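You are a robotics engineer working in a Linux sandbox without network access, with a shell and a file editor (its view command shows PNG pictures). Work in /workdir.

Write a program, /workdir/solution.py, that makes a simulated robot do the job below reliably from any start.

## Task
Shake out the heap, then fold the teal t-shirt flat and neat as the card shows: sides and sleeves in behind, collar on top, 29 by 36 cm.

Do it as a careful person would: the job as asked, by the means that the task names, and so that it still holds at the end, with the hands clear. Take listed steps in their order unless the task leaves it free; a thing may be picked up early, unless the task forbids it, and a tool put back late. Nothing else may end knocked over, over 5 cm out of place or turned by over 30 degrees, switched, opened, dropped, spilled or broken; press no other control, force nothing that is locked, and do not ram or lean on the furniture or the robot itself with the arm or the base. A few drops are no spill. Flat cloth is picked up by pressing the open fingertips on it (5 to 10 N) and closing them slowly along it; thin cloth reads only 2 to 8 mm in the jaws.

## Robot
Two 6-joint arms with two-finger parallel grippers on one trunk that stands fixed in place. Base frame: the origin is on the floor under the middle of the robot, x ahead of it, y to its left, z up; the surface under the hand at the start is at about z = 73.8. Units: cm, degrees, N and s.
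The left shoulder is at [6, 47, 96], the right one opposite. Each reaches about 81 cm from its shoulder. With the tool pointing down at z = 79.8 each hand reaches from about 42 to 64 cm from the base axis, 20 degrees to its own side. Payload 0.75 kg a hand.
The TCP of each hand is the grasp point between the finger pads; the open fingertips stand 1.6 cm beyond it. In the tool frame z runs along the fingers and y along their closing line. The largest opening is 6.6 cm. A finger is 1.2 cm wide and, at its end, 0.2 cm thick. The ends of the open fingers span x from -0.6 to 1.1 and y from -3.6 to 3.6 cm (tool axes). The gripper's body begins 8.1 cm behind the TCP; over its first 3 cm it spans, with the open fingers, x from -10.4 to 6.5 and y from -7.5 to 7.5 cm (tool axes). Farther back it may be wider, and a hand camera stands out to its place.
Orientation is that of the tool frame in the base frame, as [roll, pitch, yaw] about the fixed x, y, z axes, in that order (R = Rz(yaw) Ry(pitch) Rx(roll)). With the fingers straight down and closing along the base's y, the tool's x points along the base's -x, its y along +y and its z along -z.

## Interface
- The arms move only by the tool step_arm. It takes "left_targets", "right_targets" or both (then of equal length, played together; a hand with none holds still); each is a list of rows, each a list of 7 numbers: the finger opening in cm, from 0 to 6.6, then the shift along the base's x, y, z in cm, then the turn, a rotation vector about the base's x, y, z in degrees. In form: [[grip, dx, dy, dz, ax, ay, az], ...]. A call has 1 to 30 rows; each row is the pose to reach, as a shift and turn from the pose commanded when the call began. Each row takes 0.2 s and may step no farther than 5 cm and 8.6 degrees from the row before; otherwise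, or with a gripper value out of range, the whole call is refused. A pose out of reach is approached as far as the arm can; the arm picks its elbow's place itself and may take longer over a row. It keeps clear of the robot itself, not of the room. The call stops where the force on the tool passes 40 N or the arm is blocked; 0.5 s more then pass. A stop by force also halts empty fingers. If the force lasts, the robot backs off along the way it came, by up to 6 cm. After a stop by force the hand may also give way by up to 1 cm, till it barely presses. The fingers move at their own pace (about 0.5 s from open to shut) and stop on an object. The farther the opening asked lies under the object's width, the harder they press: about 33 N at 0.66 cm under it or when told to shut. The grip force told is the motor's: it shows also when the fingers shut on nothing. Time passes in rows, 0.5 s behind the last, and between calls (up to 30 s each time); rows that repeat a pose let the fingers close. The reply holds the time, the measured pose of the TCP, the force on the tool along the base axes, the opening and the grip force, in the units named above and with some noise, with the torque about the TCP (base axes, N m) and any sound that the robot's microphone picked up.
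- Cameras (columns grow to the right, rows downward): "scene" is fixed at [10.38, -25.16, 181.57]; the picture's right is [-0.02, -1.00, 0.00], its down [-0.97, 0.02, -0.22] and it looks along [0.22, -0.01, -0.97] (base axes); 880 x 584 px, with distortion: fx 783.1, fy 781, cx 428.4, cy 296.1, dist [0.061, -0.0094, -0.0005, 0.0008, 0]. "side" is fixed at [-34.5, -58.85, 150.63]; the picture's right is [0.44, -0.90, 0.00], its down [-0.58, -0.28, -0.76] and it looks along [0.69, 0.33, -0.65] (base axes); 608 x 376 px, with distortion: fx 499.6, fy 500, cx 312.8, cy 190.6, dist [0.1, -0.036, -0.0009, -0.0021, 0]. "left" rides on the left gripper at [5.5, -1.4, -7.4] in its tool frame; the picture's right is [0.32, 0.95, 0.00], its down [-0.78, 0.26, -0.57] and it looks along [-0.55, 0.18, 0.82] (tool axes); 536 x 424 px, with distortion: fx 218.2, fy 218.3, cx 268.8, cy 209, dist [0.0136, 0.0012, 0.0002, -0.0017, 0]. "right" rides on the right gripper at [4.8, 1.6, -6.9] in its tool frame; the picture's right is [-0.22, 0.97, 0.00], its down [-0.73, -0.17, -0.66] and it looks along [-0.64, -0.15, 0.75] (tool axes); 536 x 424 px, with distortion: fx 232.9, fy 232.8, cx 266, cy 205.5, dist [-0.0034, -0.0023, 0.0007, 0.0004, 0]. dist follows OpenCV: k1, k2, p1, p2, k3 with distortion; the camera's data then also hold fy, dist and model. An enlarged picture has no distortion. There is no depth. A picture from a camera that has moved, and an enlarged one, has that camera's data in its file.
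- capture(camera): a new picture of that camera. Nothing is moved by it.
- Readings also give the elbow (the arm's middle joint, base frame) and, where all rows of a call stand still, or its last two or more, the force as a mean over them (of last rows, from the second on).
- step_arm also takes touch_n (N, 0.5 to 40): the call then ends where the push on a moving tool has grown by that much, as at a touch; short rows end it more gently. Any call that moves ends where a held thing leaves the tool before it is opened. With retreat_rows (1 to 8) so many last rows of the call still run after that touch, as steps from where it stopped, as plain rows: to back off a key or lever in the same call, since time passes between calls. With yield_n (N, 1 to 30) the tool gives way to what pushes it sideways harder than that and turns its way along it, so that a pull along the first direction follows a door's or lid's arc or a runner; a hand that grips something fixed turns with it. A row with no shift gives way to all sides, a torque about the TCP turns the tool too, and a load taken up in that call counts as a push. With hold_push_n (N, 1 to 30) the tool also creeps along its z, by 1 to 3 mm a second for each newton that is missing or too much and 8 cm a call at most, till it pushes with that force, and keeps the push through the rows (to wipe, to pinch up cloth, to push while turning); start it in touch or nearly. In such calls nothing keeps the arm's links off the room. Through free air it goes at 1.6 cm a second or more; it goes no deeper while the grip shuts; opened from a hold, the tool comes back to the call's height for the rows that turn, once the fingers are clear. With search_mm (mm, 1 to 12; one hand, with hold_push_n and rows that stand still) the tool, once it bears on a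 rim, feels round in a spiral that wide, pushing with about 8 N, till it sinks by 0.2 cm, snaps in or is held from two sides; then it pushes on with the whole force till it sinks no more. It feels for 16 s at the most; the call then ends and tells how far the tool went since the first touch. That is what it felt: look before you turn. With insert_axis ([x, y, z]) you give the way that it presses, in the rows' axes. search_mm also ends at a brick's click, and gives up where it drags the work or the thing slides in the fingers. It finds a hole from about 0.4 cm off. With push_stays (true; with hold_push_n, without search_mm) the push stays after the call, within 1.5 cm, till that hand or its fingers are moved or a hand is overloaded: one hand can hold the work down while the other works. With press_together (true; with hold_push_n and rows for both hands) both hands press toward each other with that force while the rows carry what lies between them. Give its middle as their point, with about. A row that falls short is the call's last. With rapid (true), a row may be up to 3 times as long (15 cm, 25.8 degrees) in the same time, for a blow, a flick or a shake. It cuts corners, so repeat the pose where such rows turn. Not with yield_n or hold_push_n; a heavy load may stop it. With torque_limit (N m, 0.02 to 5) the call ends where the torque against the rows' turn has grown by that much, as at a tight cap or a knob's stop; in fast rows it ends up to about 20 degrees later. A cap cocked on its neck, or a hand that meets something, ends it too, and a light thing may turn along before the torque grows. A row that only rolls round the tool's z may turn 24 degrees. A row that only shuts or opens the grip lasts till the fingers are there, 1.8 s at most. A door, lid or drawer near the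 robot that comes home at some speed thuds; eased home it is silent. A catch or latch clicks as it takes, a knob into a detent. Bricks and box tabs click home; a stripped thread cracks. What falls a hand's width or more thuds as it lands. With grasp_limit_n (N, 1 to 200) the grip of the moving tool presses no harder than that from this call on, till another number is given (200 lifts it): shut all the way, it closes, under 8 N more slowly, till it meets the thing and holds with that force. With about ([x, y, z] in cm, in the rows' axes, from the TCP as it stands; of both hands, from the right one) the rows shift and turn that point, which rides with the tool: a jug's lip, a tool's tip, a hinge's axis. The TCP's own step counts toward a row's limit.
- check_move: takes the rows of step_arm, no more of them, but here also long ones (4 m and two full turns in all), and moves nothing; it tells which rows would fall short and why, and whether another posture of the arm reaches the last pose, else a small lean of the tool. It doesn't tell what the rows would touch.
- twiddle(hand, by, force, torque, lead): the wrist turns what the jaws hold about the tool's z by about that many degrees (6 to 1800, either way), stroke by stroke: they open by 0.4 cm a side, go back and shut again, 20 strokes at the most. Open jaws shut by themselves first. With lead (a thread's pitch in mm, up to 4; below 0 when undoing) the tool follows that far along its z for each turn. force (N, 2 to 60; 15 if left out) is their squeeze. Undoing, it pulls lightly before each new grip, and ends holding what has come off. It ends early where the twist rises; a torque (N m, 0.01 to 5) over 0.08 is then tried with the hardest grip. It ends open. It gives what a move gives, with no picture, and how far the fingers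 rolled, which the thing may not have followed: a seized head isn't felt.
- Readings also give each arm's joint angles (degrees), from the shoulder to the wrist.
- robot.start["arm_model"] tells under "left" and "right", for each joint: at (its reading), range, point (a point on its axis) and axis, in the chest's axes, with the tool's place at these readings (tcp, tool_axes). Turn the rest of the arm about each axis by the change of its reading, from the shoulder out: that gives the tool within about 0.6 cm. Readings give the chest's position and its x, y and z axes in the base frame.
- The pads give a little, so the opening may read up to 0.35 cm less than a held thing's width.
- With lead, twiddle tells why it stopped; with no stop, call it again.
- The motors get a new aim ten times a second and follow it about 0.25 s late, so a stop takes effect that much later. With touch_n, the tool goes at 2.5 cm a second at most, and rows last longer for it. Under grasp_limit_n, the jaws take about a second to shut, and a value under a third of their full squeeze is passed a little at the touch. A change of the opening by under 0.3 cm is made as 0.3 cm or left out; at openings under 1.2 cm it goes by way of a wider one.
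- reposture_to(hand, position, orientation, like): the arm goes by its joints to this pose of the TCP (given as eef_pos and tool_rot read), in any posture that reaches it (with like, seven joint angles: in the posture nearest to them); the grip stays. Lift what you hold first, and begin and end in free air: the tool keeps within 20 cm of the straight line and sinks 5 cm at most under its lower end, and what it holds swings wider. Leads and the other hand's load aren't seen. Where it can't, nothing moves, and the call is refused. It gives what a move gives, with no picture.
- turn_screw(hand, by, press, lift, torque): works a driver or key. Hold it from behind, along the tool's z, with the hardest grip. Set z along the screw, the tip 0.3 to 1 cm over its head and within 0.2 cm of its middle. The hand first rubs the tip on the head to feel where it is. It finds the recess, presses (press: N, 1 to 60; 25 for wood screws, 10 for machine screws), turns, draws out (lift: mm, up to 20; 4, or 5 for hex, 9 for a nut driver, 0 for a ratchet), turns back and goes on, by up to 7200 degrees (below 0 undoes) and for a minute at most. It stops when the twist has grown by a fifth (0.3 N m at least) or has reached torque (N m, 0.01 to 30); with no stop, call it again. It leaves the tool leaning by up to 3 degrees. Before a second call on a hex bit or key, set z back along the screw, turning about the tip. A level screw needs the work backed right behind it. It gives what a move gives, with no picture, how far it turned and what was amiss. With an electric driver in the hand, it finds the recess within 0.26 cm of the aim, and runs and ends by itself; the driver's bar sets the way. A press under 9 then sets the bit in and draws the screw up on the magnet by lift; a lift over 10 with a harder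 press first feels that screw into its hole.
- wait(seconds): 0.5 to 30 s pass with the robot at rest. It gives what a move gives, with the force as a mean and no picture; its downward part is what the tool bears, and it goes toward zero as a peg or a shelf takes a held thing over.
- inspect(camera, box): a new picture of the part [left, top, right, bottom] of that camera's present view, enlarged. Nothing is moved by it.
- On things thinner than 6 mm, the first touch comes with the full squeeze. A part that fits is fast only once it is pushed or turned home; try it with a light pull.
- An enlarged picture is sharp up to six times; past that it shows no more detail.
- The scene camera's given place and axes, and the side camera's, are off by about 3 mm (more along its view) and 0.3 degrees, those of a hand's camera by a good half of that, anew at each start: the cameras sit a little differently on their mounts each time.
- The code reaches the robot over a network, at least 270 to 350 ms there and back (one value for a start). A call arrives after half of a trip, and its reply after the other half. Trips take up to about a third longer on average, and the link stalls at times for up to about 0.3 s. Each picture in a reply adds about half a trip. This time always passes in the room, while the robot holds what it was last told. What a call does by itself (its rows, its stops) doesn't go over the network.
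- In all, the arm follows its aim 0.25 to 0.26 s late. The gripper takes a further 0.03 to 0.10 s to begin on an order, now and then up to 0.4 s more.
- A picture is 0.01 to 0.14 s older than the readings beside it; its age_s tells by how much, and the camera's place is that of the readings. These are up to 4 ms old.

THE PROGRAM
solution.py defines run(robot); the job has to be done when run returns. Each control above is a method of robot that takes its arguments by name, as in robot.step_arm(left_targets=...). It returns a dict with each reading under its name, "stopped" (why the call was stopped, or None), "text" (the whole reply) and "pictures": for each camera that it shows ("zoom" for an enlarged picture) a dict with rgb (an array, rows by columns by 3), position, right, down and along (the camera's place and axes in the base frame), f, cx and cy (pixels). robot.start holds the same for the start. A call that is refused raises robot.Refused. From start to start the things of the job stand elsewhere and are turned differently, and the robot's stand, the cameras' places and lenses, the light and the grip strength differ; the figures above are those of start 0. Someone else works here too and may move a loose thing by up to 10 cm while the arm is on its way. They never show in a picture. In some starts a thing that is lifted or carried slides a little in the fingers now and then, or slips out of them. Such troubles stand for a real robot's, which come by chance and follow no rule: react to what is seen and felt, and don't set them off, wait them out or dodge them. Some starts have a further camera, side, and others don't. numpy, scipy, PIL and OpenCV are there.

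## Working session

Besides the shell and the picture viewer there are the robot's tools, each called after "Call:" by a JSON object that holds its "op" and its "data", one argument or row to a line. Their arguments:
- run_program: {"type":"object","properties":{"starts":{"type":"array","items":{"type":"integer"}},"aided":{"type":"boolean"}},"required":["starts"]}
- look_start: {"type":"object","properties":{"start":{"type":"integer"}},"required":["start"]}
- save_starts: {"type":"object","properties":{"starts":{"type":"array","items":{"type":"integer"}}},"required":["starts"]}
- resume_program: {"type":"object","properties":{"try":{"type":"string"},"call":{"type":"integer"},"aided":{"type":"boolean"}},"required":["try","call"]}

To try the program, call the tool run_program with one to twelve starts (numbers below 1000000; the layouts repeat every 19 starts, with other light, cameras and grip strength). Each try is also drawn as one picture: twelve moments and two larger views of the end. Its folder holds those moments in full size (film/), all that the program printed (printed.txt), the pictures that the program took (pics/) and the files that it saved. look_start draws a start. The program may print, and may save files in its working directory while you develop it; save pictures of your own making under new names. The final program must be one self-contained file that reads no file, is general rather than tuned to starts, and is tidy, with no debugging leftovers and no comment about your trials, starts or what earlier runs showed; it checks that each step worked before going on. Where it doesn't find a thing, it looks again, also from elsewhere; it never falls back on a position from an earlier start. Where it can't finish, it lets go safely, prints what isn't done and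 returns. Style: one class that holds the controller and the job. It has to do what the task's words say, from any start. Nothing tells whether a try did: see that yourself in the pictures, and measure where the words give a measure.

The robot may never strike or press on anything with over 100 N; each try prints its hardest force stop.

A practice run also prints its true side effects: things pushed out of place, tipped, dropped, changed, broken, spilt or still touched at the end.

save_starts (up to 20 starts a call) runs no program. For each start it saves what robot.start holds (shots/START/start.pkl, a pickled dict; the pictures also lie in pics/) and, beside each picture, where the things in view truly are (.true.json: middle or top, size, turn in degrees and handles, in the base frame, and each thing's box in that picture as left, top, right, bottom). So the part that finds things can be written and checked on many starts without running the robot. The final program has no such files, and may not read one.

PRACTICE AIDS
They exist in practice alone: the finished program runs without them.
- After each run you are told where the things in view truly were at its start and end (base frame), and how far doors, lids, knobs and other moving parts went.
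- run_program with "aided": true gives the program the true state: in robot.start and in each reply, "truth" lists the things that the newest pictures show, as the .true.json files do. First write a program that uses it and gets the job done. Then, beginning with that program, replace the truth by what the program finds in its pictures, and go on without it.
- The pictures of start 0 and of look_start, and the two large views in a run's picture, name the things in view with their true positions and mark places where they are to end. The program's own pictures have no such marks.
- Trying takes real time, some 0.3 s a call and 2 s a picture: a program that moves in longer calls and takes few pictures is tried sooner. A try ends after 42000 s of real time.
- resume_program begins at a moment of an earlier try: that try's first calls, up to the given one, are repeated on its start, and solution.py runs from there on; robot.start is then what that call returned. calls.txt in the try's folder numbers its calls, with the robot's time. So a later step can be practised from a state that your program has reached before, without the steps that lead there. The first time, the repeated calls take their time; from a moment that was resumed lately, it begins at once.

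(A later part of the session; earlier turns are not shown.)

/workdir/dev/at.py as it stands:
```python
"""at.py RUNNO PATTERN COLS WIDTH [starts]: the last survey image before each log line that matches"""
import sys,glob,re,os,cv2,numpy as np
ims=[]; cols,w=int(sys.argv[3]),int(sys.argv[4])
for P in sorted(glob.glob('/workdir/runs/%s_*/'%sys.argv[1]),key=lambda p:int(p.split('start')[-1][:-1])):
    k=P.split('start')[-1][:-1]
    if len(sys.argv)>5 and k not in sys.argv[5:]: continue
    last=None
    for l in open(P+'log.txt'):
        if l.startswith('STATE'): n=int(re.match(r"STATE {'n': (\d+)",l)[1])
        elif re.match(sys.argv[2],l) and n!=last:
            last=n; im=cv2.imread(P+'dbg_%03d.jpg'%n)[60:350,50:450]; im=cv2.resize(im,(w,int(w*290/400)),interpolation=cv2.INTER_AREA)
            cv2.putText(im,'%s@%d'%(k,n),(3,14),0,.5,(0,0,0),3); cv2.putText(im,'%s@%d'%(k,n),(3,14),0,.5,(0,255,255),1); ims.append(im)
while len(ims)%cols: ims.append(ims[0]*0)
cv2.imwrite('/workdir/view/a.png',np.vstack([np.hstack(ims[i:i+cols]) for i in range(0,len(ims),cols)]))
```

View /workdir/view/a.png

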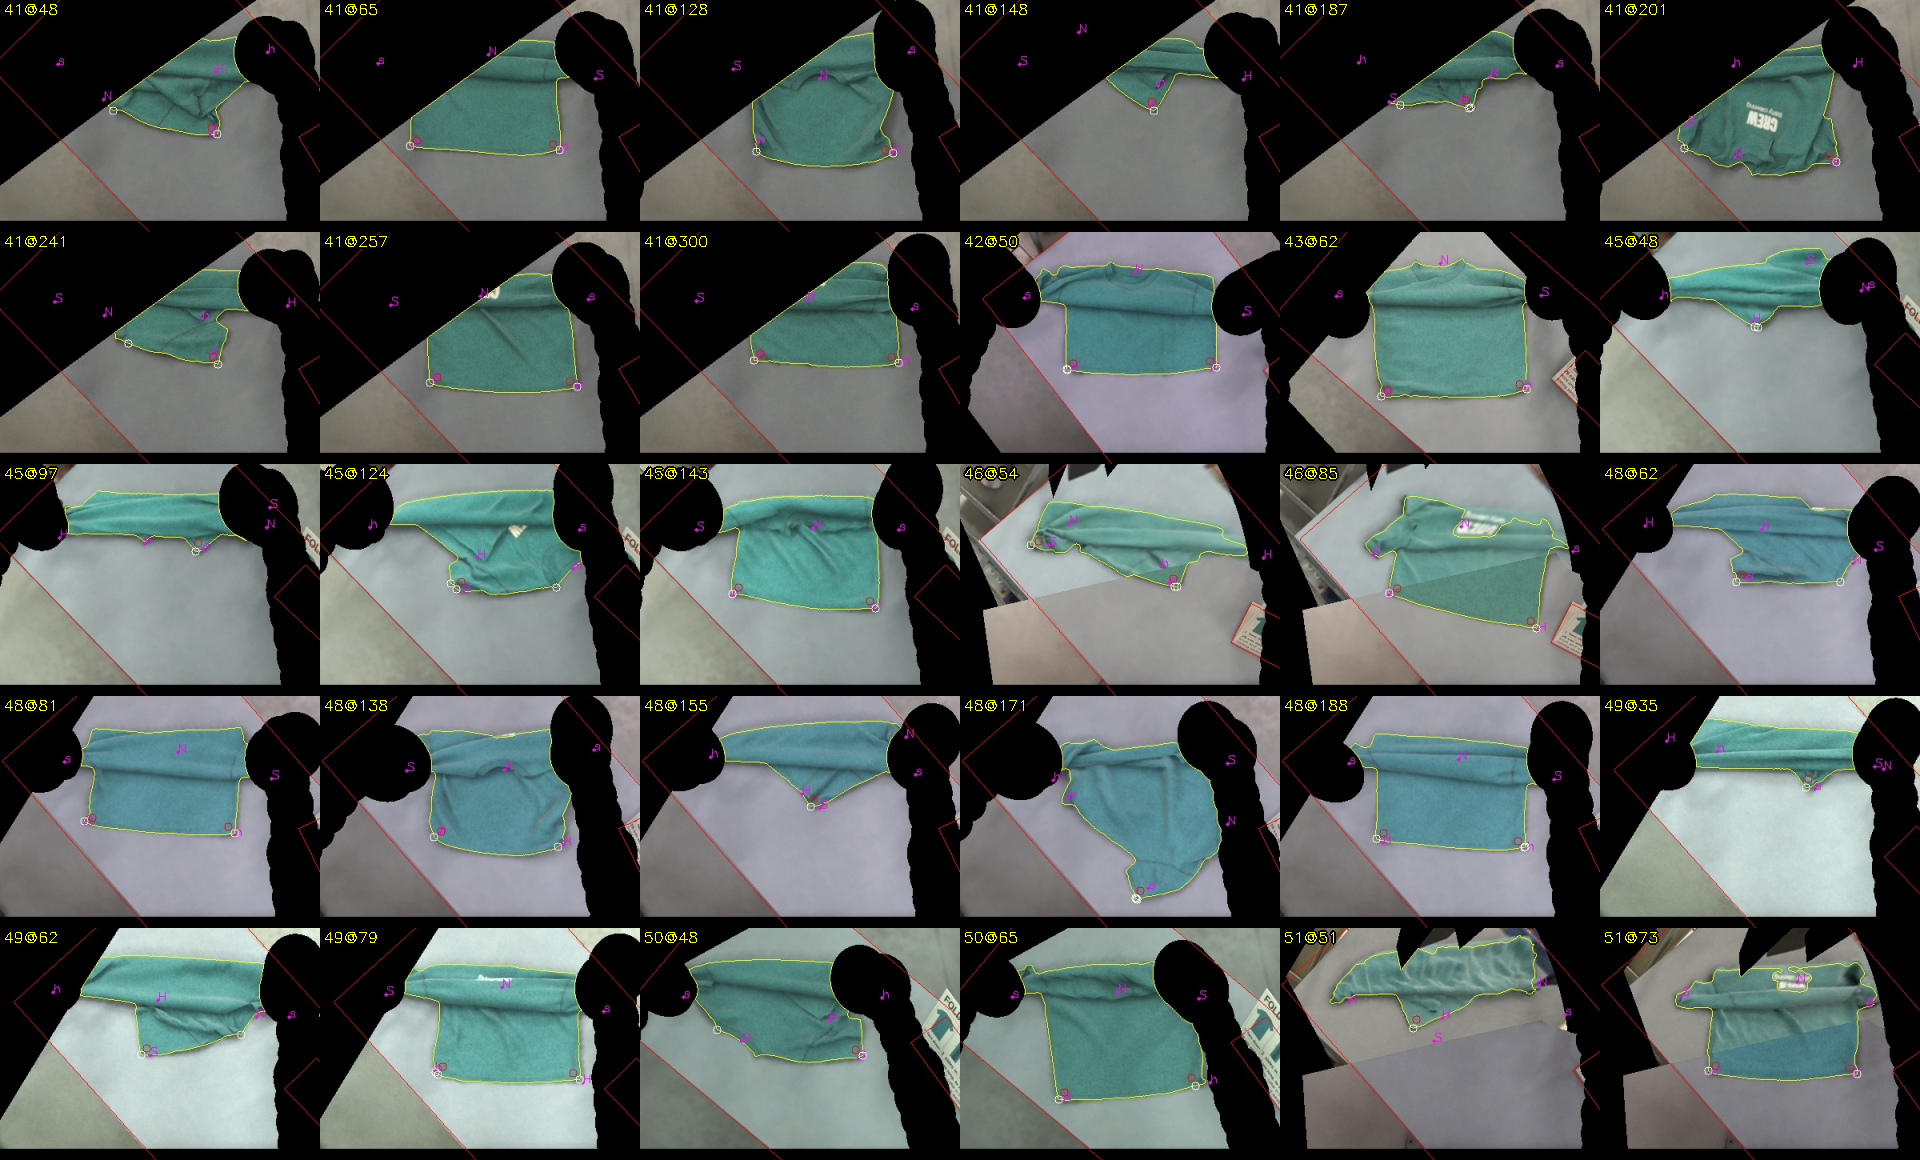

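```bash
cd /workdir; cat dev/parcel.py dev/lays.py dev/replay.py dev/stereo2.py; grep -h "lay_sides\|^GRIP\|^X hang" runs/056_start{41,42,43,45,46,49,50,51}/log.txt | cut -c1-160
```

```text
"""parcel.py RUNNO...: rectified parcels with 29x36 box"""
import sys,pickle,glob,re; sys.path.insert(0,'/workdir/dev')
from core import *
def cap(f):
    rd,truth,st,cam=pickle.load(open(f,'rb')); cam['rgb']=cv2.imdecode(cam['rgb'],1)
    for k in ("position","right","down","along"): cam[k]=np.asarray(cam[k],float)
    return st,cam,truth
def top(f,o,w,h,b):
    st,cam,tr=cap(f); g=o+np.moveaxis(np.mgrid[-24:21:.125,-b:b:.125],0,-1)@frame(w)
    return cv2.remap(cam['rgb'],project(cam,at_height(g,st['table']+h))[0].astype(np.float32),None,cv2.INTER_CUBIC)
out=[]
for P in [p for r in sys.argv[1:] for p in sorted(glob.glob('/workdir/runs/%s*/'%r),key=lambda p:int(p.split('start')[-1][:-1]))]:
    F={}; stage=None
    for l in open(P+'log.txt'):
        m=re.match(r'#(\d+) scene',l)
        if m: n=int(m[1])
        if l.startswith('> ') and l.split()[1] in('scoop','measure','fold_across','lay_open','fold_sides','take_heap'): stage=l.split()[1]
        if l.startswith('< find_print'): F[stage]=(P+'cap_%03d_scene.pkl'%n,*eval(l[13:]))
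        if l.startswith('END') and 'scoop' in F:
            a,b=top(*F['scoop'],.8,30),top(*F['measure'],2.3,21); cv2.rectangle(b,(52,32),(284,320),(0,0,255),1)
            v=np.hstack([a,b]); cv2.putText(v,P.split('/')[-2]+' '+l.strip()[:44],(3,16),0,.55,(0,0,0),3); cv2.putText(v,P.split('/')[-2]+' '+l.strip()[:44],(3,16),0,.55,(0,255,255),1); out.append(v)
while len(out)%2: out.append(out[0]*0)
cv2.imwrite('/workdir/view/a.png',np.vstack([np.hstack(out[i:i+2]) for i in range(0,len(out),2)]))
"""lays.py RUNNO [cols]: rectified pictures after each lay"""
import sys,pickle,glob,re; sys.path.insert(0,'/workdir/dev')
from core import *
def cap(f):
    rd,truth,st,cam=pickle.load(open(f,'rb')); cam['rgb']=cv2.imdecode(cam['rgb'],1)
    for k in ("position","right","down","along"): cam[k]=np.asarray(cam[k],float)
    return rd,st,cam
out=[]; C=int(sys.argv[2]) if len(sys.argv)>2 else 4
for P in sorted(glob.glob('/workdir/runs/%s*/'%sys.argv[1]),key=lambda p:int(p.split('start')[-1][:-1])):
    tag=None
    for l in open(P+'log.txt'):
        if l.startswith(('> lay ','> measure')): tag=l[2:22].strip()
        if l.startswith('> lay_sides'): tag='lay'
        m=re.match(r'#(\d+) scene',l)
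        if m and tag:
            rd,st,cam=cap(P+'cap_%03d_scene.pkl'%int(m[1]))
            if not tag.startswith('meas'): a,b=np.array(rd['left_eef_pos'][:2]),np.array(rd['right_eef_pos'][:2])
            g=(a+b)/2+np.moveaxis(np.mgrid[33:-10:-.125,22:-25:-.125],0,-1)@frame(heading(a-b)-90)
            v=cv2.remap(cam['rgb'],project(cam,at_height(g,st['table']+2))[0].astype(np.float32),None,cv2.INTER_CUBIC)
            for c,t in(((0,0,0),3),((0,255,255),1)): cv2.putText(v,'s'+P.split('start')[-1][:-1]+' #'+m[1]+' '+tag,(3,16),0,.55,c,t)
            out.append(v); tag=None
while len(out)%C: out.append(out[0]*0)
cv2.imwrite('/workdir/view/a.png',np.vstack([np.hstack(out[i:i+C]) for i in range(0,len(out),C)]))
import sys,pickle,glob,re,os; sys.path.insert(0,'/workdir/dev')
from core import *
def cap(f):
    rd,truth,st,cam=pickle.load(open(f,'rb')); cam['rgb']=cv2.imdecode(cam['rgb'],1)[...,::-1].copy(); return rd,truth,st,cam
class Replay(ShirtFolder):
    """the folder as it was at the capture with number n of run folder P; captures are replayed, moves ignored"""
    def __init__(s,P,n):
        s.caps=[f for f in sorted(glob.glob(P+'cap_*.pkl')) if int(f.split('cap_')[1].split('_')[0])>=n]
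        rd,s.truth,st,_=cap(s.caps[0]); super().__init__(type('R',(),{'start':rd})); s.__dict__.update(st); s.map_table()
    def move(s,*a,**k): pass
    def call(s,control,camera,box=None):
        key='zoom' if box else camera
        i=[f.endswith(key+'.pkl') for f in s.caps].index(True); s.reading,s.truth,_,cam=cap(s.caps[i]); s.caps=s.caps[i+1:]
        return {'pictures':{key:cam}}
def runs(args): return [p for r in args for p in sorted(glob.glob('/workdir/runs/%s*/'%r if '_' not in r else '/workdir/runs/%s/'%r),key=lambda p:int(p.split('start')[-1][:-1]))]
"""stereo2.py RUNNO...: height maps of parcels"""
import sys,pickle,glob,re,time; sys.path.insert(0,'/workdir/dev')
from core import *
def cap(f):
    rd,truth,st,cam=pickle.load(open(f,'rb')); cam['rgb']=cv2.imdecode(cam['rgb'],1)[...,::-1].copy()
    for k in ("position","right","down","along"): cam[k]=np.asarray(cam[k],float)
    return st,cam,truth
def top(cam,pts): return cv2.remap(cam['rgb'],project(cam,pts)[0].astype(np.float32),None,cv2.INTER_CUBIC)
def tex(t):
    l=np.log(t[...,1].astype(np.float32)+4); d=cv2.GaussianBlur(l,(0,0),1)-cv2.GaussianBlur(l,(0,0),3.5); return d/np.sqrt(cv2.GaussianBlur(d*d,(0,0),5)+1e-6)
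def turned(cam,r):
    R=Rotation.from_rotvec(r,degrees=True); return dict(cam,**{k:R.apply(cam[k]) for k in('right','down','along')})
def hmap(a,b,g,table,mask):
    b=turned_to_match(b,a,at_height(g,table+2.5)[::-1,::-1],mask[::-1,::-1]); hs=np.arange(-.5,7,.1); M=[]
    S=np.array([cv2.GaussianBlur(tex(top(a,at_height(g,table+h)))*tex(top(b,at_height(g,table+h))),(0,0),6) for h in hs])
    H=hs[S.argmax(0)].astype(np.float32); ok=(S.max(0)>.3)&mask
    ok&=(cv2.dilate(H,np.ones((3,3)))-cv2.erode(H,np.ones((3,3))))<.35
    n,lab,stt,_=cv2.connectedComponentsWithStats(ok.astype(np.uint8),connectivity=4); ok&=stt[lab,4]>700
    return np.where(ok,H,np.nan),len(M)
def paint(H):
    v=cv2.applyColorMap(np.clip(np.nan_to_num((H-np.nanmedian(H)+2.5)*51),0,255).astype(np.uint8),cv2.COLORMAP_JET); v[np.isnan(H)]=90; return v
def txt(v,t):
    for c,w in(((0,0,0),3),((255,255,255),1)): cv2.putText(v,t,(3,18),0,.6,c,w)
    return v
if __name__=='__main__':
  rows=[]; both='-s' in sys.argv
  for P in [p for r in sys.argv[1:] for p in sorted(glob.glob('/workdir/runs/%s*/'%r),key=lambda p:int(p.split('start')[-1][:-1]))]:
    Z={}
    for l in open(P+'log.txt'):
        m=re.match(r'#(\d+) (\w+) .* times; it has',l)
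        if not m: continue
        Z[m[2]]=cap(P+'cap_%03d_zoom.pkl'%int(m[1]))
        if m[2]!='left': continue
        st,a,tr=Z['scene']; table=st['table']; d=a['along']+a['right']*(a['rgb'].shape[1]/2-a['cx'])/a['f']+a['down']*(a['rgb'].shape[0]/2-a['cy'])/a['f']
        c=(a['position']+d*(table+2-a['position'][2])/d[2])[:2]
        g=c+np.moveaxis(np.mgrid[20:-20:-.1,23:-23:-.1],0,-1); T=top(a,at_height(g,table+2.5))
        mask=ndimage.binary_fill_holes(largest(tints(T)[0]<st['grey']['scene'][0]-.24))
        row=[txt(T[...,::-1].copy(),P.split('/')[-2]+' #'+m[1]+(' top %.1f'%(tr['top_z']-table) if tr else ''))]
        for k in ('side','left') if both else ('left',):
            H,n=hmap(a,Z.get(k,Z['left'])[1],g,table,mask); row.append(txt(paint(H),'%s med%.1f cov%.2f up %.1f'%(k if k in Z else '-',np.nanmedian(H),np.isfinite(H).sum()/mask.sum(),np.nanpercentile(H,99.7)-np.nanmedian(H))))
        rows.append(np.hstack(row)); Z={}
  C=1 if both or len(rows)<2 else 2
  while len(rows)%C: rows.append(rows[0]*0)
  v=np.vstack([np.hstack(rows[i:i+C]) for i in range(0,len(rows),C)]); f=min(1,1500/max(v.shape))
  cv2.imwrite('/workdir/view/a.png',cv2.resize(v,None,fx=f,fy=f,interpolation=cv2.INTER_AREA))
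GRIP 0.9 [[-0.8, -0.4, -0.4], [2.9, 1.1, -0.7]] [0.39, 0.46]
> lay_sides {'left': 26.7, 'right': 24.6}
X hang 28.3 L -0.1 26.2 -1.0 | hems 2.1 -2.9 -35.9 , -0.9 -3.8 -7.0 | sleeve 7.9 3.7 -44.0
< lay_sides {'left': np.float64(-0.5999999999998948), 'right': np.float64(-0.6999999999998963)}
GRIP 0.9 [[0.4, 0.3, -0.4], [4.2, 1.6, -0.7]] [0.38, 0.3]
> lay_sides {'left': 26.7, 'right': 24.6}
X hang 30.0 L -0.3 28.8 -0.8 | hems -6.6 7.4 -34.8 , -2.4 3.3 -13.7 | sleeve 4.3 8.0 -44.6
< lay_sides {'left': np.float64(-0.19999999999988916), 'right': np.float64(0.6000000000001222)}
GRIP 1.8 [[-1.7, -0.6, -0.4], [2.9, 1.1, -0.7]] [0.47, 0.37]
> lay_sides {'left': 26.7, 'right': 24.6}
X hang 28.5 L -1.2 26.7 -1.2 | hems -3.5 0.7 -30.3 , -2.6 4.0 -16.2 | sleeve 3.1 7.0 -43.3
< lay_sides {'left': np.float64(1.1368683772161603e-13), 'right': np.float64(0.8000000000001251)}
GRIP 0.9 [[-0.8, -0.3, -0.4], [2.9, 1.2, -0.7]] [0.55, 0.44]
> lay_sides {'left': 26.7, 'right': 24.6}
X hang 28.8 L -0.0 27.5 -1.0 | hems 1.9 -4.7 -34.5 , -3.2 -4.4 -6.9 | sleeve 7.7 8.6 -45.7
< lay_sides {'left': np.float64(0.7000000000001236), 'right': np.float64(1.8000000000001393)}
GRIP 1.8 [[-1.0, -1.5, -0.4], [2.9, 1.0, -0.7]] [0.33, 0.49]
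> lay_sides {'left': 26.7, 'right': 24.6}
X hang 30.2 L -0.3 28.5 -1.3 | hems 1.5 -7.7 -25.7 , -2.6 -0.1 -16.2 | sleeve 4.6 1.8 -42.5
< lay_sides {'left': 0.0, 'right': 0.0}
GRIP 1.8 [[0.2, 0.2, -0.4], [4.8, 1.9, -0.7]] [0.24, 0.38]
> lay_sides {'left': 26.7, 'right': 24.6}
X hang 29.5 L -0.1 28.3 -1.4 | hems -4.0 5.9 -29.6 , 0.8 3.5 -15.6 | sleeve 3.8 6.0 -40.7
< lay_sides {'left': np.float64(3.1000000000001577), 'right': np.float64(1.3000000000001322)}
> lay_sides {'left': np.float64(23.59999999999984), 'right': np.float64(23.29999999999987)}
X hang 29.5 L -0.8 28.6 -1.5 | hems -4.5 5.9 -29.5 , -1.4 2.2 -15.8 | sleeve 3.3 3.8 -41.1
< lay_sides {'left': np.float64(-0.7999999999998977), 'right': np.float64(0.40000000000011937)}
GRIP 0.9 [[-0.9, -0.3, -0.4], [2.9, 1.0, -0.7]] [0.36, 0.43]
> lay_sides {'left': 26.7, 'right': 24.6}
X hang 27.5 L -0.8 25.7 -1.1 | hems -1.4 -1.1 -41.2 , -2.5 -3.3 -2.3 | sleeve 6.4 5.0 -47.2
< lay_sides {'left': np.float64(-0.09999999999988773), 'right': np.float64(-0.4999999999998934)}
GRIP 0.9 [[-0.8, -0.4, -0.4], [2.9, 1.2, -0.7]] [0.53, 0.28]
> lay_sides {'left': 26.7, 'right': 24.6}
X hang 29.6 L -1.1 28.1 -0.7 | hems 2.8 -4.7 -30.8 , -1.8 0.2 -13.5 | sleeve 8.4 10.9 -46.2
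< lay_sides {'left': np.float64(-0.19999999999988916), 'right': np.float64(-0.19999999999988916)}
```

```bash
cd /workdir; python3 dev/lays.py 056 6; cp view/a.png view/b.png; python3 dev/parcel.py 056
```

```text
(no output)
```

View /workdir/view/b.png

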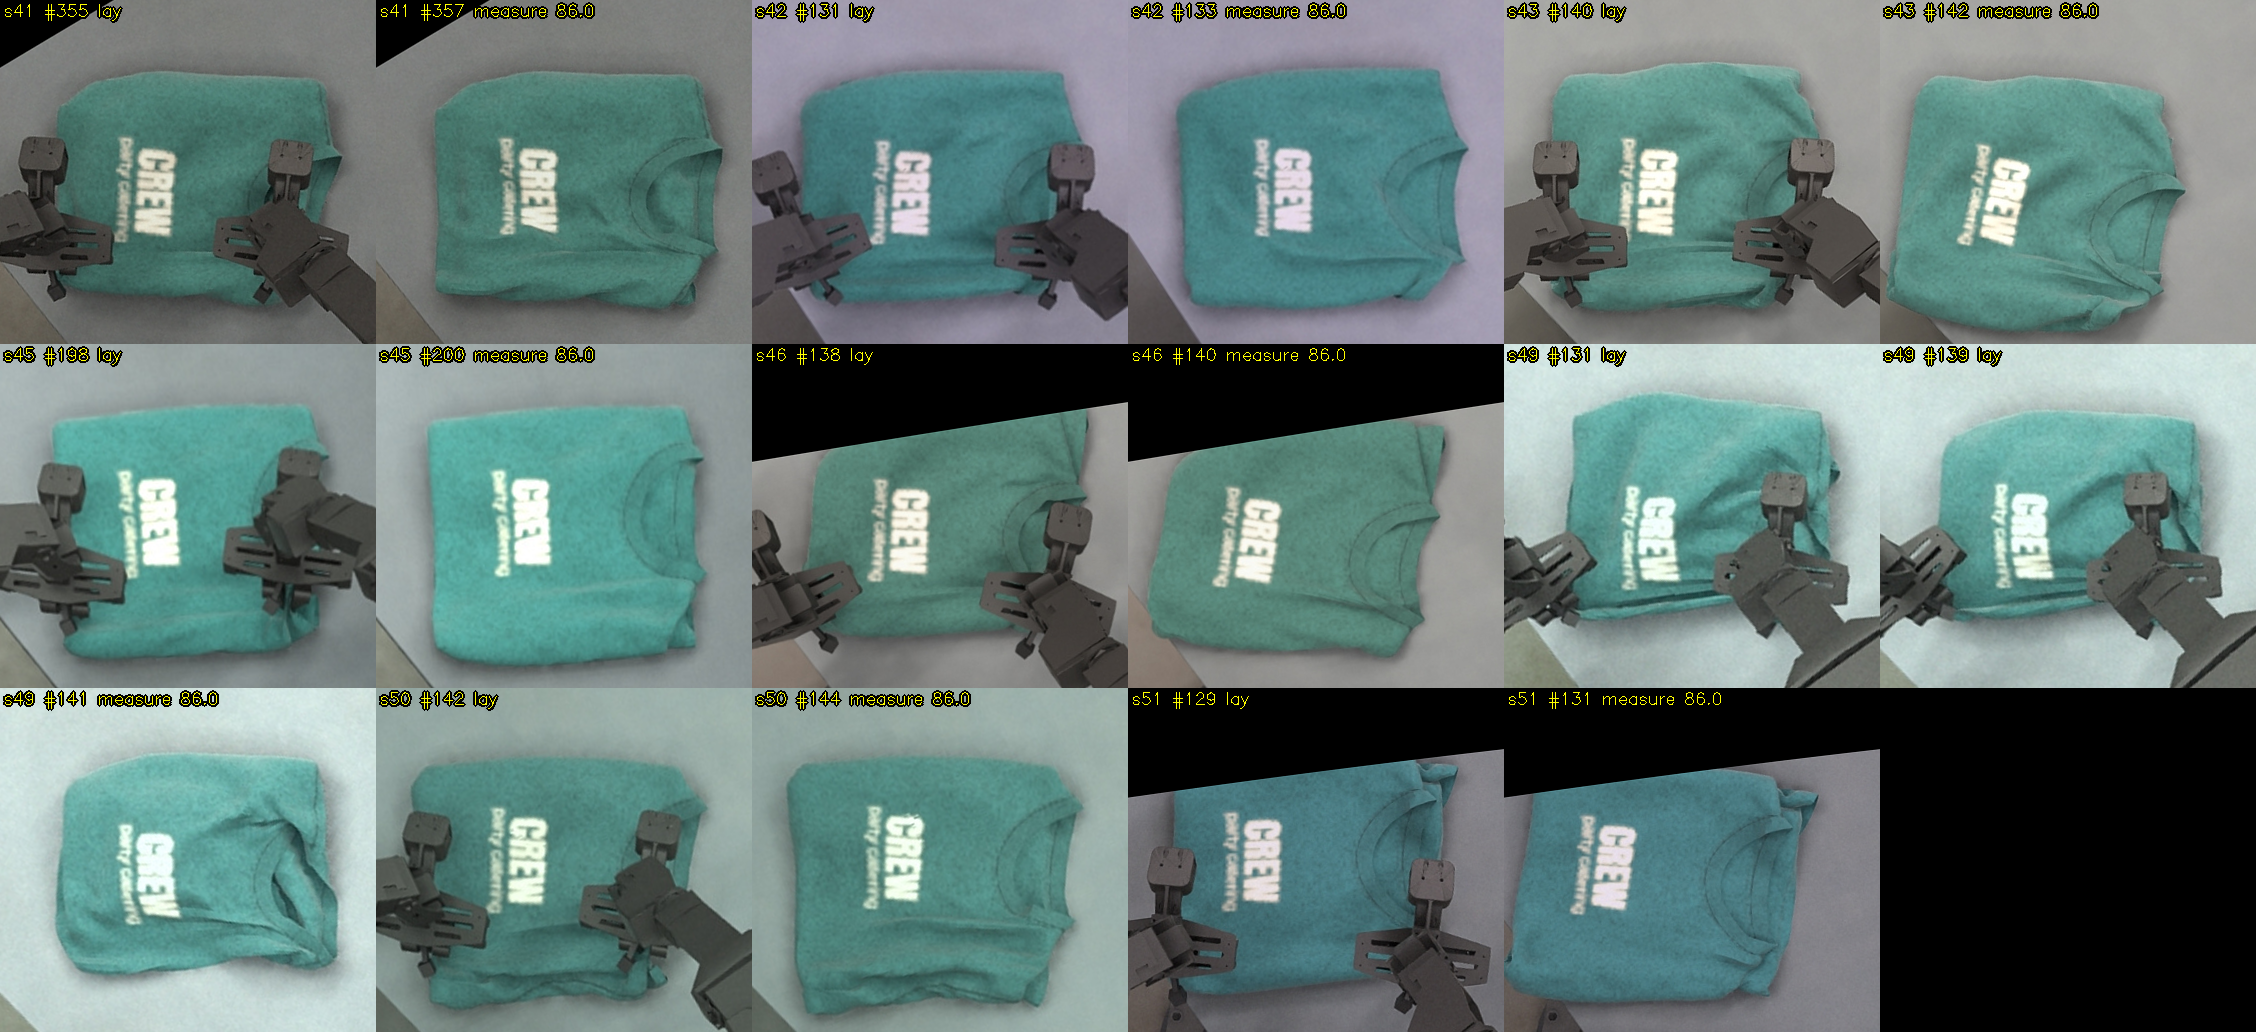

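View /workdir/view/a.png

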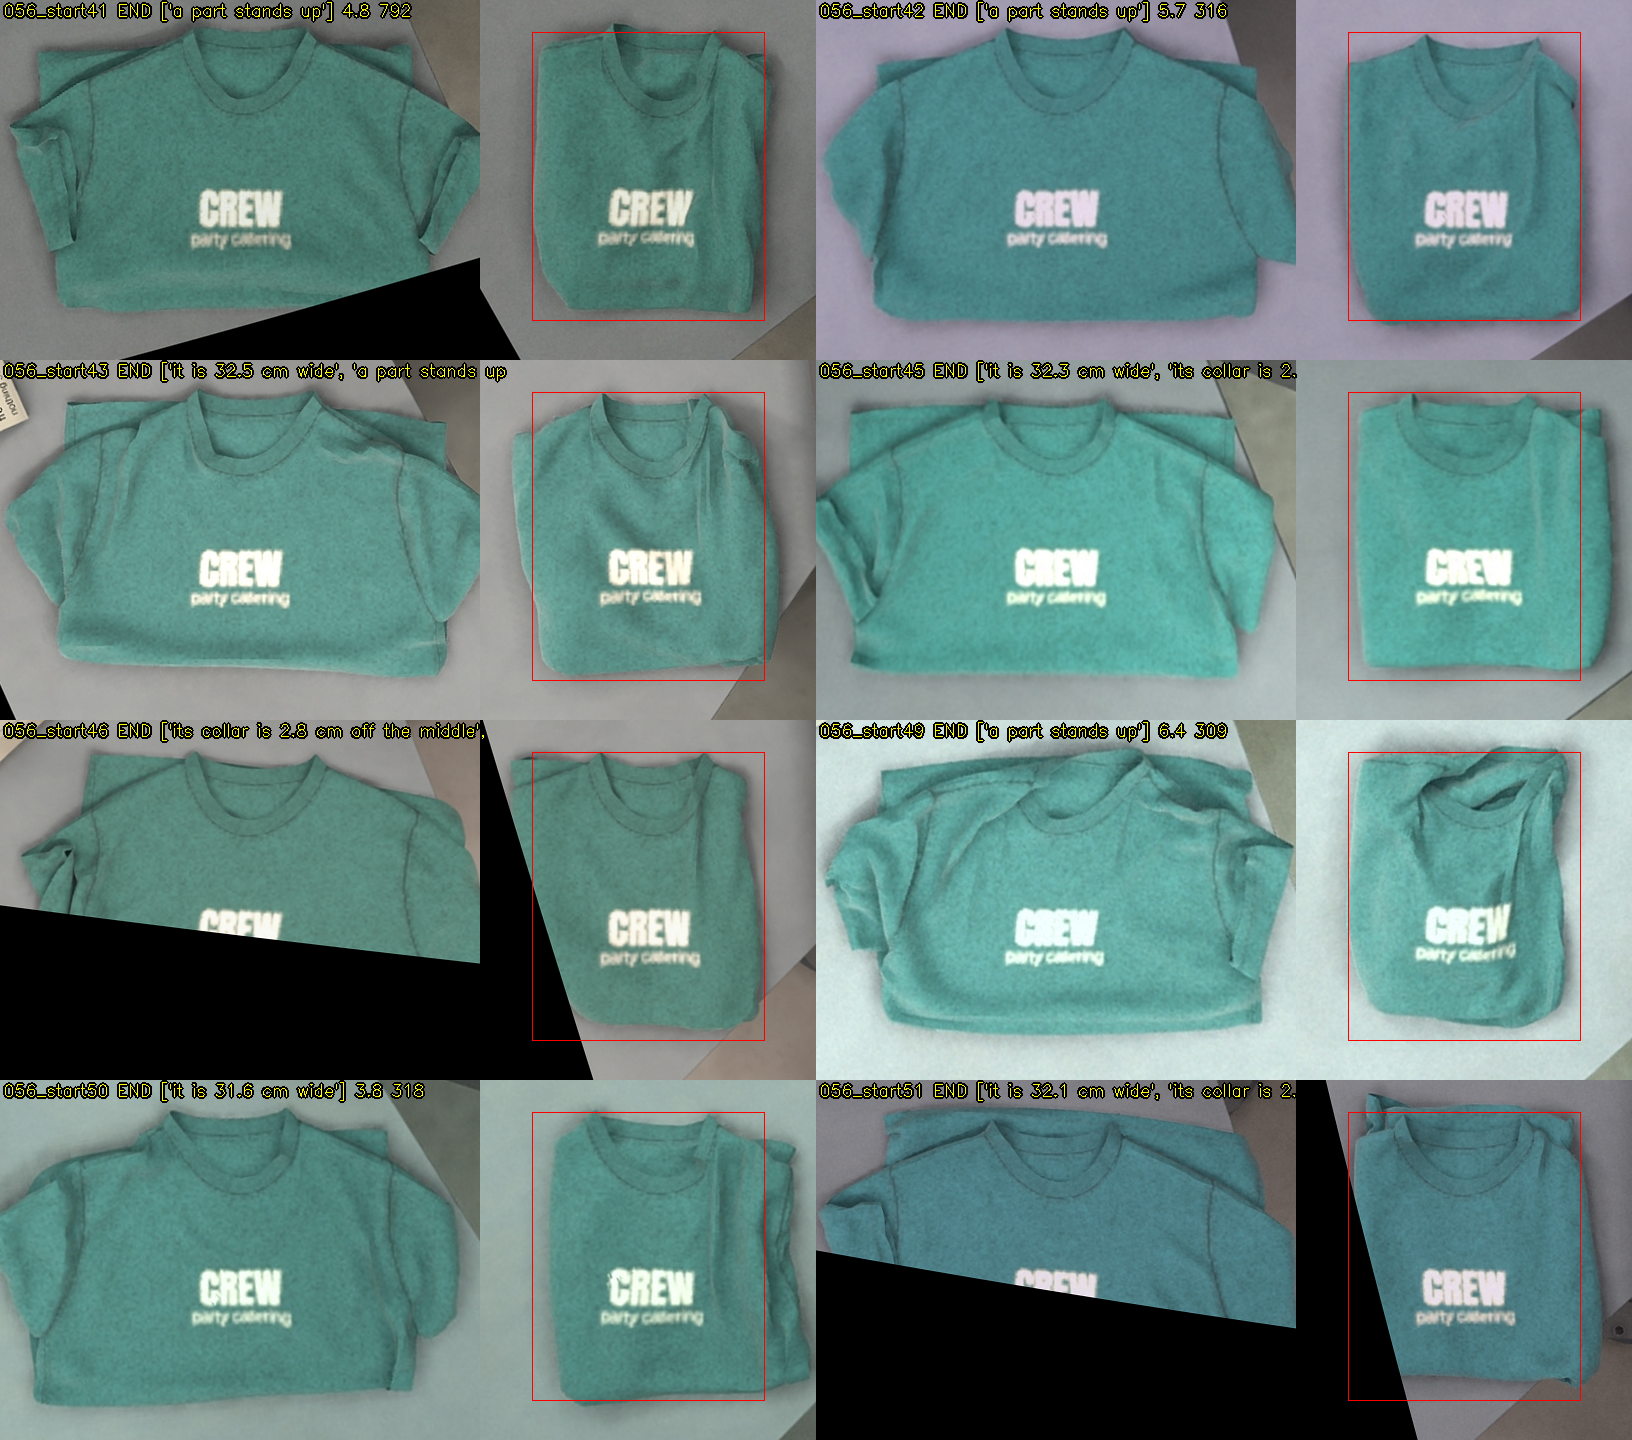

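```bash
cd /workdir; cat dev/s_x.py; ls dev | tr '\n' ' '; grep -l -i "pat\b\|pat(\|iron\|press(" dev/*.py src*/*.py; cat dev/ed.py; cat dev/scoops.py; nproc; free -g
```

```text
def snap(s, edge, way, sides=("scene", "side")):
    pts = s.above(edge + np.array([[-4, 23], [-4, -23], [36, 23], [36, -23]]) @ frame(way), 2)
    for name in sides:
        cam = CAMS.setdefault(name, None) or s.picture(name); CAMS[name] = cam
        px = project(cam, pts)[0]; H, W = cam["rgb"].shape[:2]
        s.call("inspect", camera=name, box=[int(v) for v in np.clip([*px.min(0), *px.max(0)], 0, [W, H, W, H])])
CAMS = {}
def go(s, *st):
    """stations: (ahead or (left,right), height or (left,right), dspan, flare, step[, aside])"""
    legs = []
    for t in st:
        if isinstance(t, int): legs.append({"rows": t}); continue
        a, h, d, fl, step, aside = (*t, 0)[:6]
        a, h = np.broadcast_to(a, 2), np.broadcast_to(h, 2)
        legs.append({hand: s.pair(s.edge + [a[i], aside] @ frame(s.way), s.way, s.span + d, h[i], fl)[hand] for i, hand in enumerate(HANDS)} | {"step": step})
    s.move(*legs)
def begin(s, fl=FLARE, extra=2.5):
    centre, way, rest = s.note_hold(); s.span = rest + extra; s.edge, s.way = np.array([35.0, -9.0]), -4.0
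    s.move(*s.sweep(centre, way, (0, 12, rest + 1, 3), (0, 35, s.span, 6), flare=fl))
    go(s, *[(-9, h, 0, fl, 7) for h in (55, 51, 57)], 2)
def pic(s): snap(s, s.edge, s.way)
def fix(s, l, r):
    s.aim["left"] = s.aim["left"] - l; s.aim["right"] = s.aim["right"] - r; s.table = float(np.percentile(s.touches, 25)) + 0.1
def hang(s, tag, d=0, fl=0, fr=0, ll=0, lr=0, drop=0, h=50, a=8, shake=0, pl=0, pr=0):
    def leg(h, a=a):
        leg = s.pair(s.edge + [a, 0] @ frame(s.way), s.way, s.span + d, h, step=9)
        for hand, f, lean, pitch in (("left", fl, ll, pl), ("right", fr, lr, pr)):
            place, facing = leg[hand]; place = place - SIDE[hand] * drop / 2 * UP
            az = s.azimuth(hand, place); t = s.tilts(hand, place)
            R = attitude(az, t[0], facing + SIDE[hand] * f - az)
            leg[hand] = place, Rotation.from_rotvec(at_height(SIDE[hand] * lean * along(s.way) + pitch * along(s.way + 90), 0), degrees=True) * R
        return leg
    s.move(leg(h), *[leg(h + x) for x in (-shake, 0, -shake, 0) if shake], {"rows": 3})
    rep(s, tag); s.picture("side"); s.picture("scene")
def rep(s, tag):
    s.picture("left"); t = s.truth; L, R = (np.array(s.reading[h + "_eef_pos"]) for h in HANDS)
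    loc = lambda p: [*np.round(frame(s.way) @ (np.array(p) - R)[:2], 1).tolist(), round(p[2] - R[2], 1)]
    print("X", tag, "L", *loc(L), "| hems", *loc(t["own_corners"][0]), ",", *loc(t["own_corners"][1]), "| far sleeve", *loc(t["own_corners"][3]), "neck", *loc(t["neck"]), "T %.1f" % s.tension(),
          "lean", [round(float(np.degrees(np.arcsin(-SIDE[h] * s.measured_pose(h)[1].apply(UP)[:2] @ along(s.way + 90))))) for h in HANDS])
def scoop(s, way, inside=1.7, opening=4.5, lshift=0.0, lean=0, rshift=3.3, rout=0.9, rlean=10, push=4):
    origin, way = s.look_at_front(way)
    middle, ahead = origin + HELD_LINE * along(way + 90), along(way)
    to_shoulder, to_crease = (s.reach_of_cloth(middle, way + turn) for turn in (180, 0))
    t = s.truth; print("FLAT", round(to_shoulder, 1), round(to_crease, 1), [np.round(frame(way) @ (np.array(p[:2]) - middle), 1).tolist() for p in t["own_corners"] + [t["neck"]]])
    outer_tip = s.above(middle - (to_shoulder + rout) * ahead, 0)
    for roll in range(0, 40, 3):
        turn = Rotation.from_rotvec(at_height(roll * ahead, 0), degrees=True) * attitude(way, rlean, -90)
        if s.reaches("right", outer_tip + at_height([6, 2] @ frame(way), 2), turn.apply(UP)):
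            break
    xy = middle + (to_crease - inside) * ahead
    _, lt = s.fingertips_at("left", xy, way - 90)
    closing = lt.apply([0, 1, 0]); lt = Rotation.from_rotvec(lean * np.cross(closing, -UP), degrees=True) * lt
    print("LEFT", xy.round(1), "closing", round(heading(closing) - way), "fingers", np.round(lt.apply(UP), 2), "outer dz", round(lt.apply([0, opening, 0])[2], 2), s.reaches("left", s.above(xy, 1), lt.apply(UP)))
    s.seat({"left": (s.above(xy, 0) - FINGERTIP * lt.apply(UP), lt), "right": (outer_tip - turn.apply([0, -OPEN / 2 - 0.2, FINGERTIP]), turn)}, {"left": opening, "right": OPEN})
    s.picture("left"); s.picture("right")
    s.shut({"left": -lshift * closing - 0.4 * UP, "right": at_height(rshift * ahead, -0.7)}, 8, hold_push_n=push)
    s.picture("left"); s.picture("right")
    print("GRIP", [np.round(frame(way) @ (s.aim[h][:2] - middle), 1).tolist() for h in HANDS], [s.reading[h + "_gripper_width"] for h in HANDS], [np.round(frame(way) @ (np.array(p[:2]) - middle), 1).tolist() for p in s.truth["own_corners"] + [s.truth["neck"]]])
def up(s, fl=24, extra=4):
    centre, way, rest = s.note_hold(); s.span = rest + extra
    s.move(*s.sweep(centre, way, (0, 12, rest + 1, 3), (0, 35, s.span, 6), flare=fl))
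    s.edge, s.way = np.array([35.0, -9.0]), -4.0
    go(s, *[(-9, h, 0, fl, 7) for h in (55, 51, 57)], 2, (-9, 51, 0, fl, 4), (3, 45.5, 0, fl, 4))
    rep(s, "hang")
    with contextlib.suppress(s.robot.Refused): s.picture("side")
def down(s, fl=24):
    go(s, (16, 37, 0, fl, 4), ((23.3, 25.4), (29.7, 27.6), 0, fl, 3)); s.picture("scene")
    go(s, ((8.5, 11.6), 14, 0, fl / 2, 3.5), ((-4, 0.2), 3, -1, 0, 2.5))
    s.let_go(6.0, rise=1.0)
    print("END", np.round(s.measure(s.way + 90), 1), s.relief())
def slide(s, d, limit):
    line = unit((s.aim["left"] - s.aim["right"]) * [1, 1, 0])
    s.move({"right": (s.aim["right"] - d * line, s.turn["right"]), "step": 0.8}, {"rows": 1}, grasp_limit_n=limit)
    s.span += d
    return "%.1f_%d_w%.2f_g%.1f" % (s.span, limit, s.reading["right_gripper_width"], s.reading["right_grip_force"])
at.py cardrect.py col.py core.py crease.py e10.py e11.py e12.py e13.py e14.py e15.py e16.py e17.py e18.py e2.py e3.py e4.py e5.py e6.py e7.py e8.py e9.py ed.py ends.py endv.py fin.py flat.py lay.py lays.py lib.py looks.py lp.py mock.py mock2.py openl.py opens.py parcel.py pinches.py relief.py replay.py s1.py s2.py s_full.py s_lay.py s_look.py s_st.py s_x.py scoops.py search.py skew.py spreads.pkl spreads.py states.py stereo2.py swaps.py t_col.py t_cor.py t_cov.py t_dry.py t_print.py t_room.py t_teal.py tab.py tables.pkl xh.py xs.py xv.py dev/core.py
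dev/s_x.py
dev/xv.py
src/devwrap.py
src/z_tail.py
src_044/z_tail.py
src_056/devwrap.py
src_056/z_tail.py
A,B,C,D,F,Z,W=('/workdir/src/'+n for n in ('a_head.py','b_motion.py','c_vision.py','d_unfold.py','e_fold.py','z_tail.py','devwrap.py'))
def sub(p,a,b,n=1):
    s=open(p).read(); assert a in s,(p,a); open(p,'w').write(s.replace(a,b) if n==0 else s.replace(a,b,n))
def cut(p,start,end,new):
    s=open(p).read(); a=s.index(start); b=s.index(end,a+1) if end else len(s); open(p,'w').write(s[:a]+new+s[b:])
import sys,glob,re,numpy as np
sys.path.insert(0,'/workdir/dev'); from core import frame
for P in [p for r in sys.argv[1:] for p in sorted(glob.glob('/workdir/runs/%s_*/'%r))]:
    L=open(P+'log.txt').read().split('\n')
    for i in [i for i,l in enumerate(L) if l.startswith('> scoop')]:
        M=L[i:]; e=[j for j,l in enumerate(M) if l.startswith(('END','SET'))]; M=M[:e[0]+1] if e else M
        T=[l for l in M if 'TRUTH' in l]; F=[eval(l[13:]) for l in M if l.startswith('< find_print')]
        if len(F)<2: continue
        def loc(t,f):
            c=np.array(eval(re.search(r'TRUTH (.*) neck',t)[1])+[eval(re.search(r'neck (\[.*?\])',t)[1])])[:,:2]
            return (c-f[0])@frame(f[1]).T
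        a,b=loc(T[0],F[0]),loc(T[-1],F[-1])
        S=[l for l in M if l.startswith('#') and re.search(r'\| r .* w0\.',l)]; pre=[l for l in M[:M.index(S[0])] if l.startswith('#') and '| r' in l][-1]
        r=lambda l:re.search(r'\| r \[(.*?)\] e\[.*?\] F\[(.*?)\] w(\S+) g(\d+)',l)
        p0,p1=r(pre),r(S[0]); tcp=(np.array(p0[1].split(),float)[:2]+eval([l for l in M if l.startswith('< offset_seen')][1][14:])*np.array(-1)-F[0][0])@frame(F[0][1]).T
        o=np.argsort(a[:2,1]); hem=np.interp(tcp[1],a[o,1],a[o,0])
        print('%-12s hem-tcp %5.1f neck %5.1f %4.1f| z %s>%s Fz %4s>%4s w %s g%-2s >%s | hem before %5.1f %5.1f after %5.1f %5.1f top0 %s %s'%(P.split('/')[-2],hem-tcp[0],*a[4],p0[1].split()[2],p1[1].split()[2],p0[2].split()[2],p1[2].split()[2],p1[3],p1[4],r(S[-1])[3],*a[o,0],*b[o,0],T[0].split()[-1],M[-1][:44]))
2
               total        used        free      shared  buff/cache   available
Mem:               3           0           3           0           0           3
Swap:              0           0           0
```

```bash
cd /workdir; cat dev/openl.py; python3 dev/at.py 056 '> find_fold_line' 5 380; ls view/ | head -50 | tr '\n' ' '; grep -h "find_fold_line" -A5 runs/056_start{41,48,49}/log.txt | cut -c1-150
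```

```text
import sys,glob,re; sys.path.insert(0,'/workdir/dev')
from core import *
ims=[]
for P in [p for r in sys.argv[1:] for p in sorted(glob.glob('/workdir/runs/%s_*/'%r))]:
    L=open(P+'log.txt').read().split('\n'); c=float(re.search(r'PRINT_TO_CREASE.*= ([\d.]+)',open(P+'solution.py').read())[1])
    for i in [i for i,l in enumerate(L) if l.startswith('> scoop')]:
        M=L[i:i+9]; F=[eval(l[13:]) for l in M if l.startswith('< find_print')]
        if not F: continue
        st=lambda M:[int(re.match(r"STATE {'n': (\d+)",l)[1]) for l in M if l.startswith('STATE')]
        im=cv2.imread(P+'dbg_%03d.jpg'%st(M)[0]).astype(int)
        m=(im[...,1]-im[...,2]>25)|((im[...,1]-im[...,0]>70)); m=ndimage.binary_fill_holes(largest(m)); m=ndimage.binary_opening(m,iterations=1)
        o,w=F[0]; pts=(GRID[m]-o)@frame(w).T; f=lambda a:pts[abs(pts[:,1]-a)<1,0].max()-c
        G=[eval(l[13:]) for l in L[:i] if l.startswith('< find_print')]
        if not G: continue
        o,w=G[-1]; im=cv2.imread(P+'dbg_%03d.jpg'%st(L[:i])[-1]); off=[np.array(eval(l[14:]))@along(w) for l in L[:i] if l.startswith('< offset_seen')][-2:]
        j=max(k for k in range(i) if L[k].startswith('> pinch')); sh=[l for l in L[j:i] if re.search(r'w0\.',l)][0]
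        tcp=[(np.array(re.search(r'\| %s \[(.*?)\]'%h,sh)[1].split()[:2],float)-o)@along(w)-c for h in 'rl']
        print('%-12s err R %4.1f L %4.1f | offset R %4.1f L %4.1f | tcp R %4.1f L %4.1f'%(P.split('/')[-2],f(-12),f(12),off[1],off[0],*tcp),re.findall(r'w0\.\d+',sh),[l for l in L[j:i] if 'best_place' in l][0][13:])
        g=o+np.moveaxis(np.mgrid[-24:36:.2,-36:36:.2],0,-1)@frame(w); v=cv2.remap(im,((MAP_CORNER-g)*4)[...,::-1].astype(np.float32),None,cv2.INTER_LINEAR); v[120::50,::4]=255; cv2.putText(v,P.split('/')[-2]+' %.1f %.1f'%(f(-12),f(12)),(3,14),0,.5,(0,0,255),2); ims.append(v)
while len(ims)%5: ims.append(ims[0]*0)
cv2.imwrite('/workdir/view/a.png',np.vstack([np.hstack(ims[i:i+5]) for i in range(0,len(ims),5)]))
a.png b.png c_00.png c_01.png c_02.png c_03.png c_04.png c_05.png c_06.png c_07.png c_08.png c_09.png c_10.png c_11.png card.png m.png > find_fold_line 8.0
< find_print [[75.82, -4.79], 18.0]
< corner [33.5, 15.2]
< corner [45.8, -35.5]
< corner [33.5, 15.2]
< corner [45.8, -35.5]
--
> find_fold_line 8.0
< find_print [[76.07, -0.07], 16.5]
< corner [39.2, 18.5]
< corner [50.2, -37.0]
< corner [39.2, 18.5]
< corner [50.2, -37.0]
--
> find_fold_line 8.0
< find_print [[48.44, -9.65], 12.0]
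< find_fold_line {'left': [[59.96, 13.09], -80.0], 'right': [[68.03, -26.91], 100.0]}
< lay_open {'left': [[59.96, 13.09], -80.0], 'right': [[68.03, -26.91], 100.0]}
> fold_across {'left': [[59.96, 13.09], -80.0], 'right': [[68.03, -26.91], 100.0]}
> pinch {'left': [[59.96, 13.09], -80.0], 'right': [[68.03, -26.91], 100.0]} 3.5
#324 step_arm 2/8353 t=715.9 | l [59.7 14.1 79.2] e[-0.1 0.1 -0.3] F[1.1 -0.2 0.7] w3.54 g0 | r [67.3 -27.8 79.0] e[-0.2 -0.2 -0.5] F[-0.3 -0.3 1.1] w
#325 left 1/8354
--
> find_fold_line 8.0
< find_print [[51.87, -10.74], 20.5]
< corner [38.8, 13.5]
< corner [51.8, -36.2]
< corner [38.8, 13.5]
< corner [51.8, -36.2]
--
> find_fold_line 8.0
< find_print [[47.14, -4.68], 7.0]
< find_fold_line {'left': [[59.65, 17.54], -82.5], 'right': [[66.0, -23.08], 97.5]}
< lay_open {'left': [[59.65, 17.54], -82.5], 'right': [[66.0, -23.08], 97.5]}
> fold_across {'left': [[59.65, 17.54], -82.5], 'right': [[66.0, -23.08], 97.5]}
> pinch {'left': [[59.65, 17.54], -82.5], 'right': [[66.0, -23.08], 97.5]} 3.5
#233 step_arm 2/7009 t=531.6 | l [59.5 18.5 80.5] e[-0.0 0.4 -0.2] F[0.4 -0.3 0.4] w3.53 g0 | r [65.1 -23.8 80.4] e[-0.5 0.2 -0.2] F[0.8 -0.1 0.5] w3.
#234 left 1/7010
--
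> find_fold_line 8.0
< find_print [[49.05, -8.02], 8.5]
< find_fold_line {'left': [[61.01, 16.14], -81.75], 'right': [[67.97, -24.88], 98.25]}
< lay_open {'left': [[61.01, 16.14], -81.75], 'right': [[67.97, -24.88], 98.25]}
> fold_across {'left': [[61.01, 16.14], -81.75], 'right': [[67.97, -24.88], 98.25]}
> pinch {'left': [[61.01, 16.14], -81.75], 'right': [[67.97, -24.88], 98.25]} 3.5
#100 step_arm 6/2793 t=217.7 | l [60.5 16.9 78.2] e[-0.3 -0.0 -0.6] F[0.6 -0.4 1.1] w3.50 g0 | r [67.1 -25.7 77.7] e[-0.2 -0.0 -1.0] F[-2.3 0.0 1.0] w
#101 left 7/2800
```

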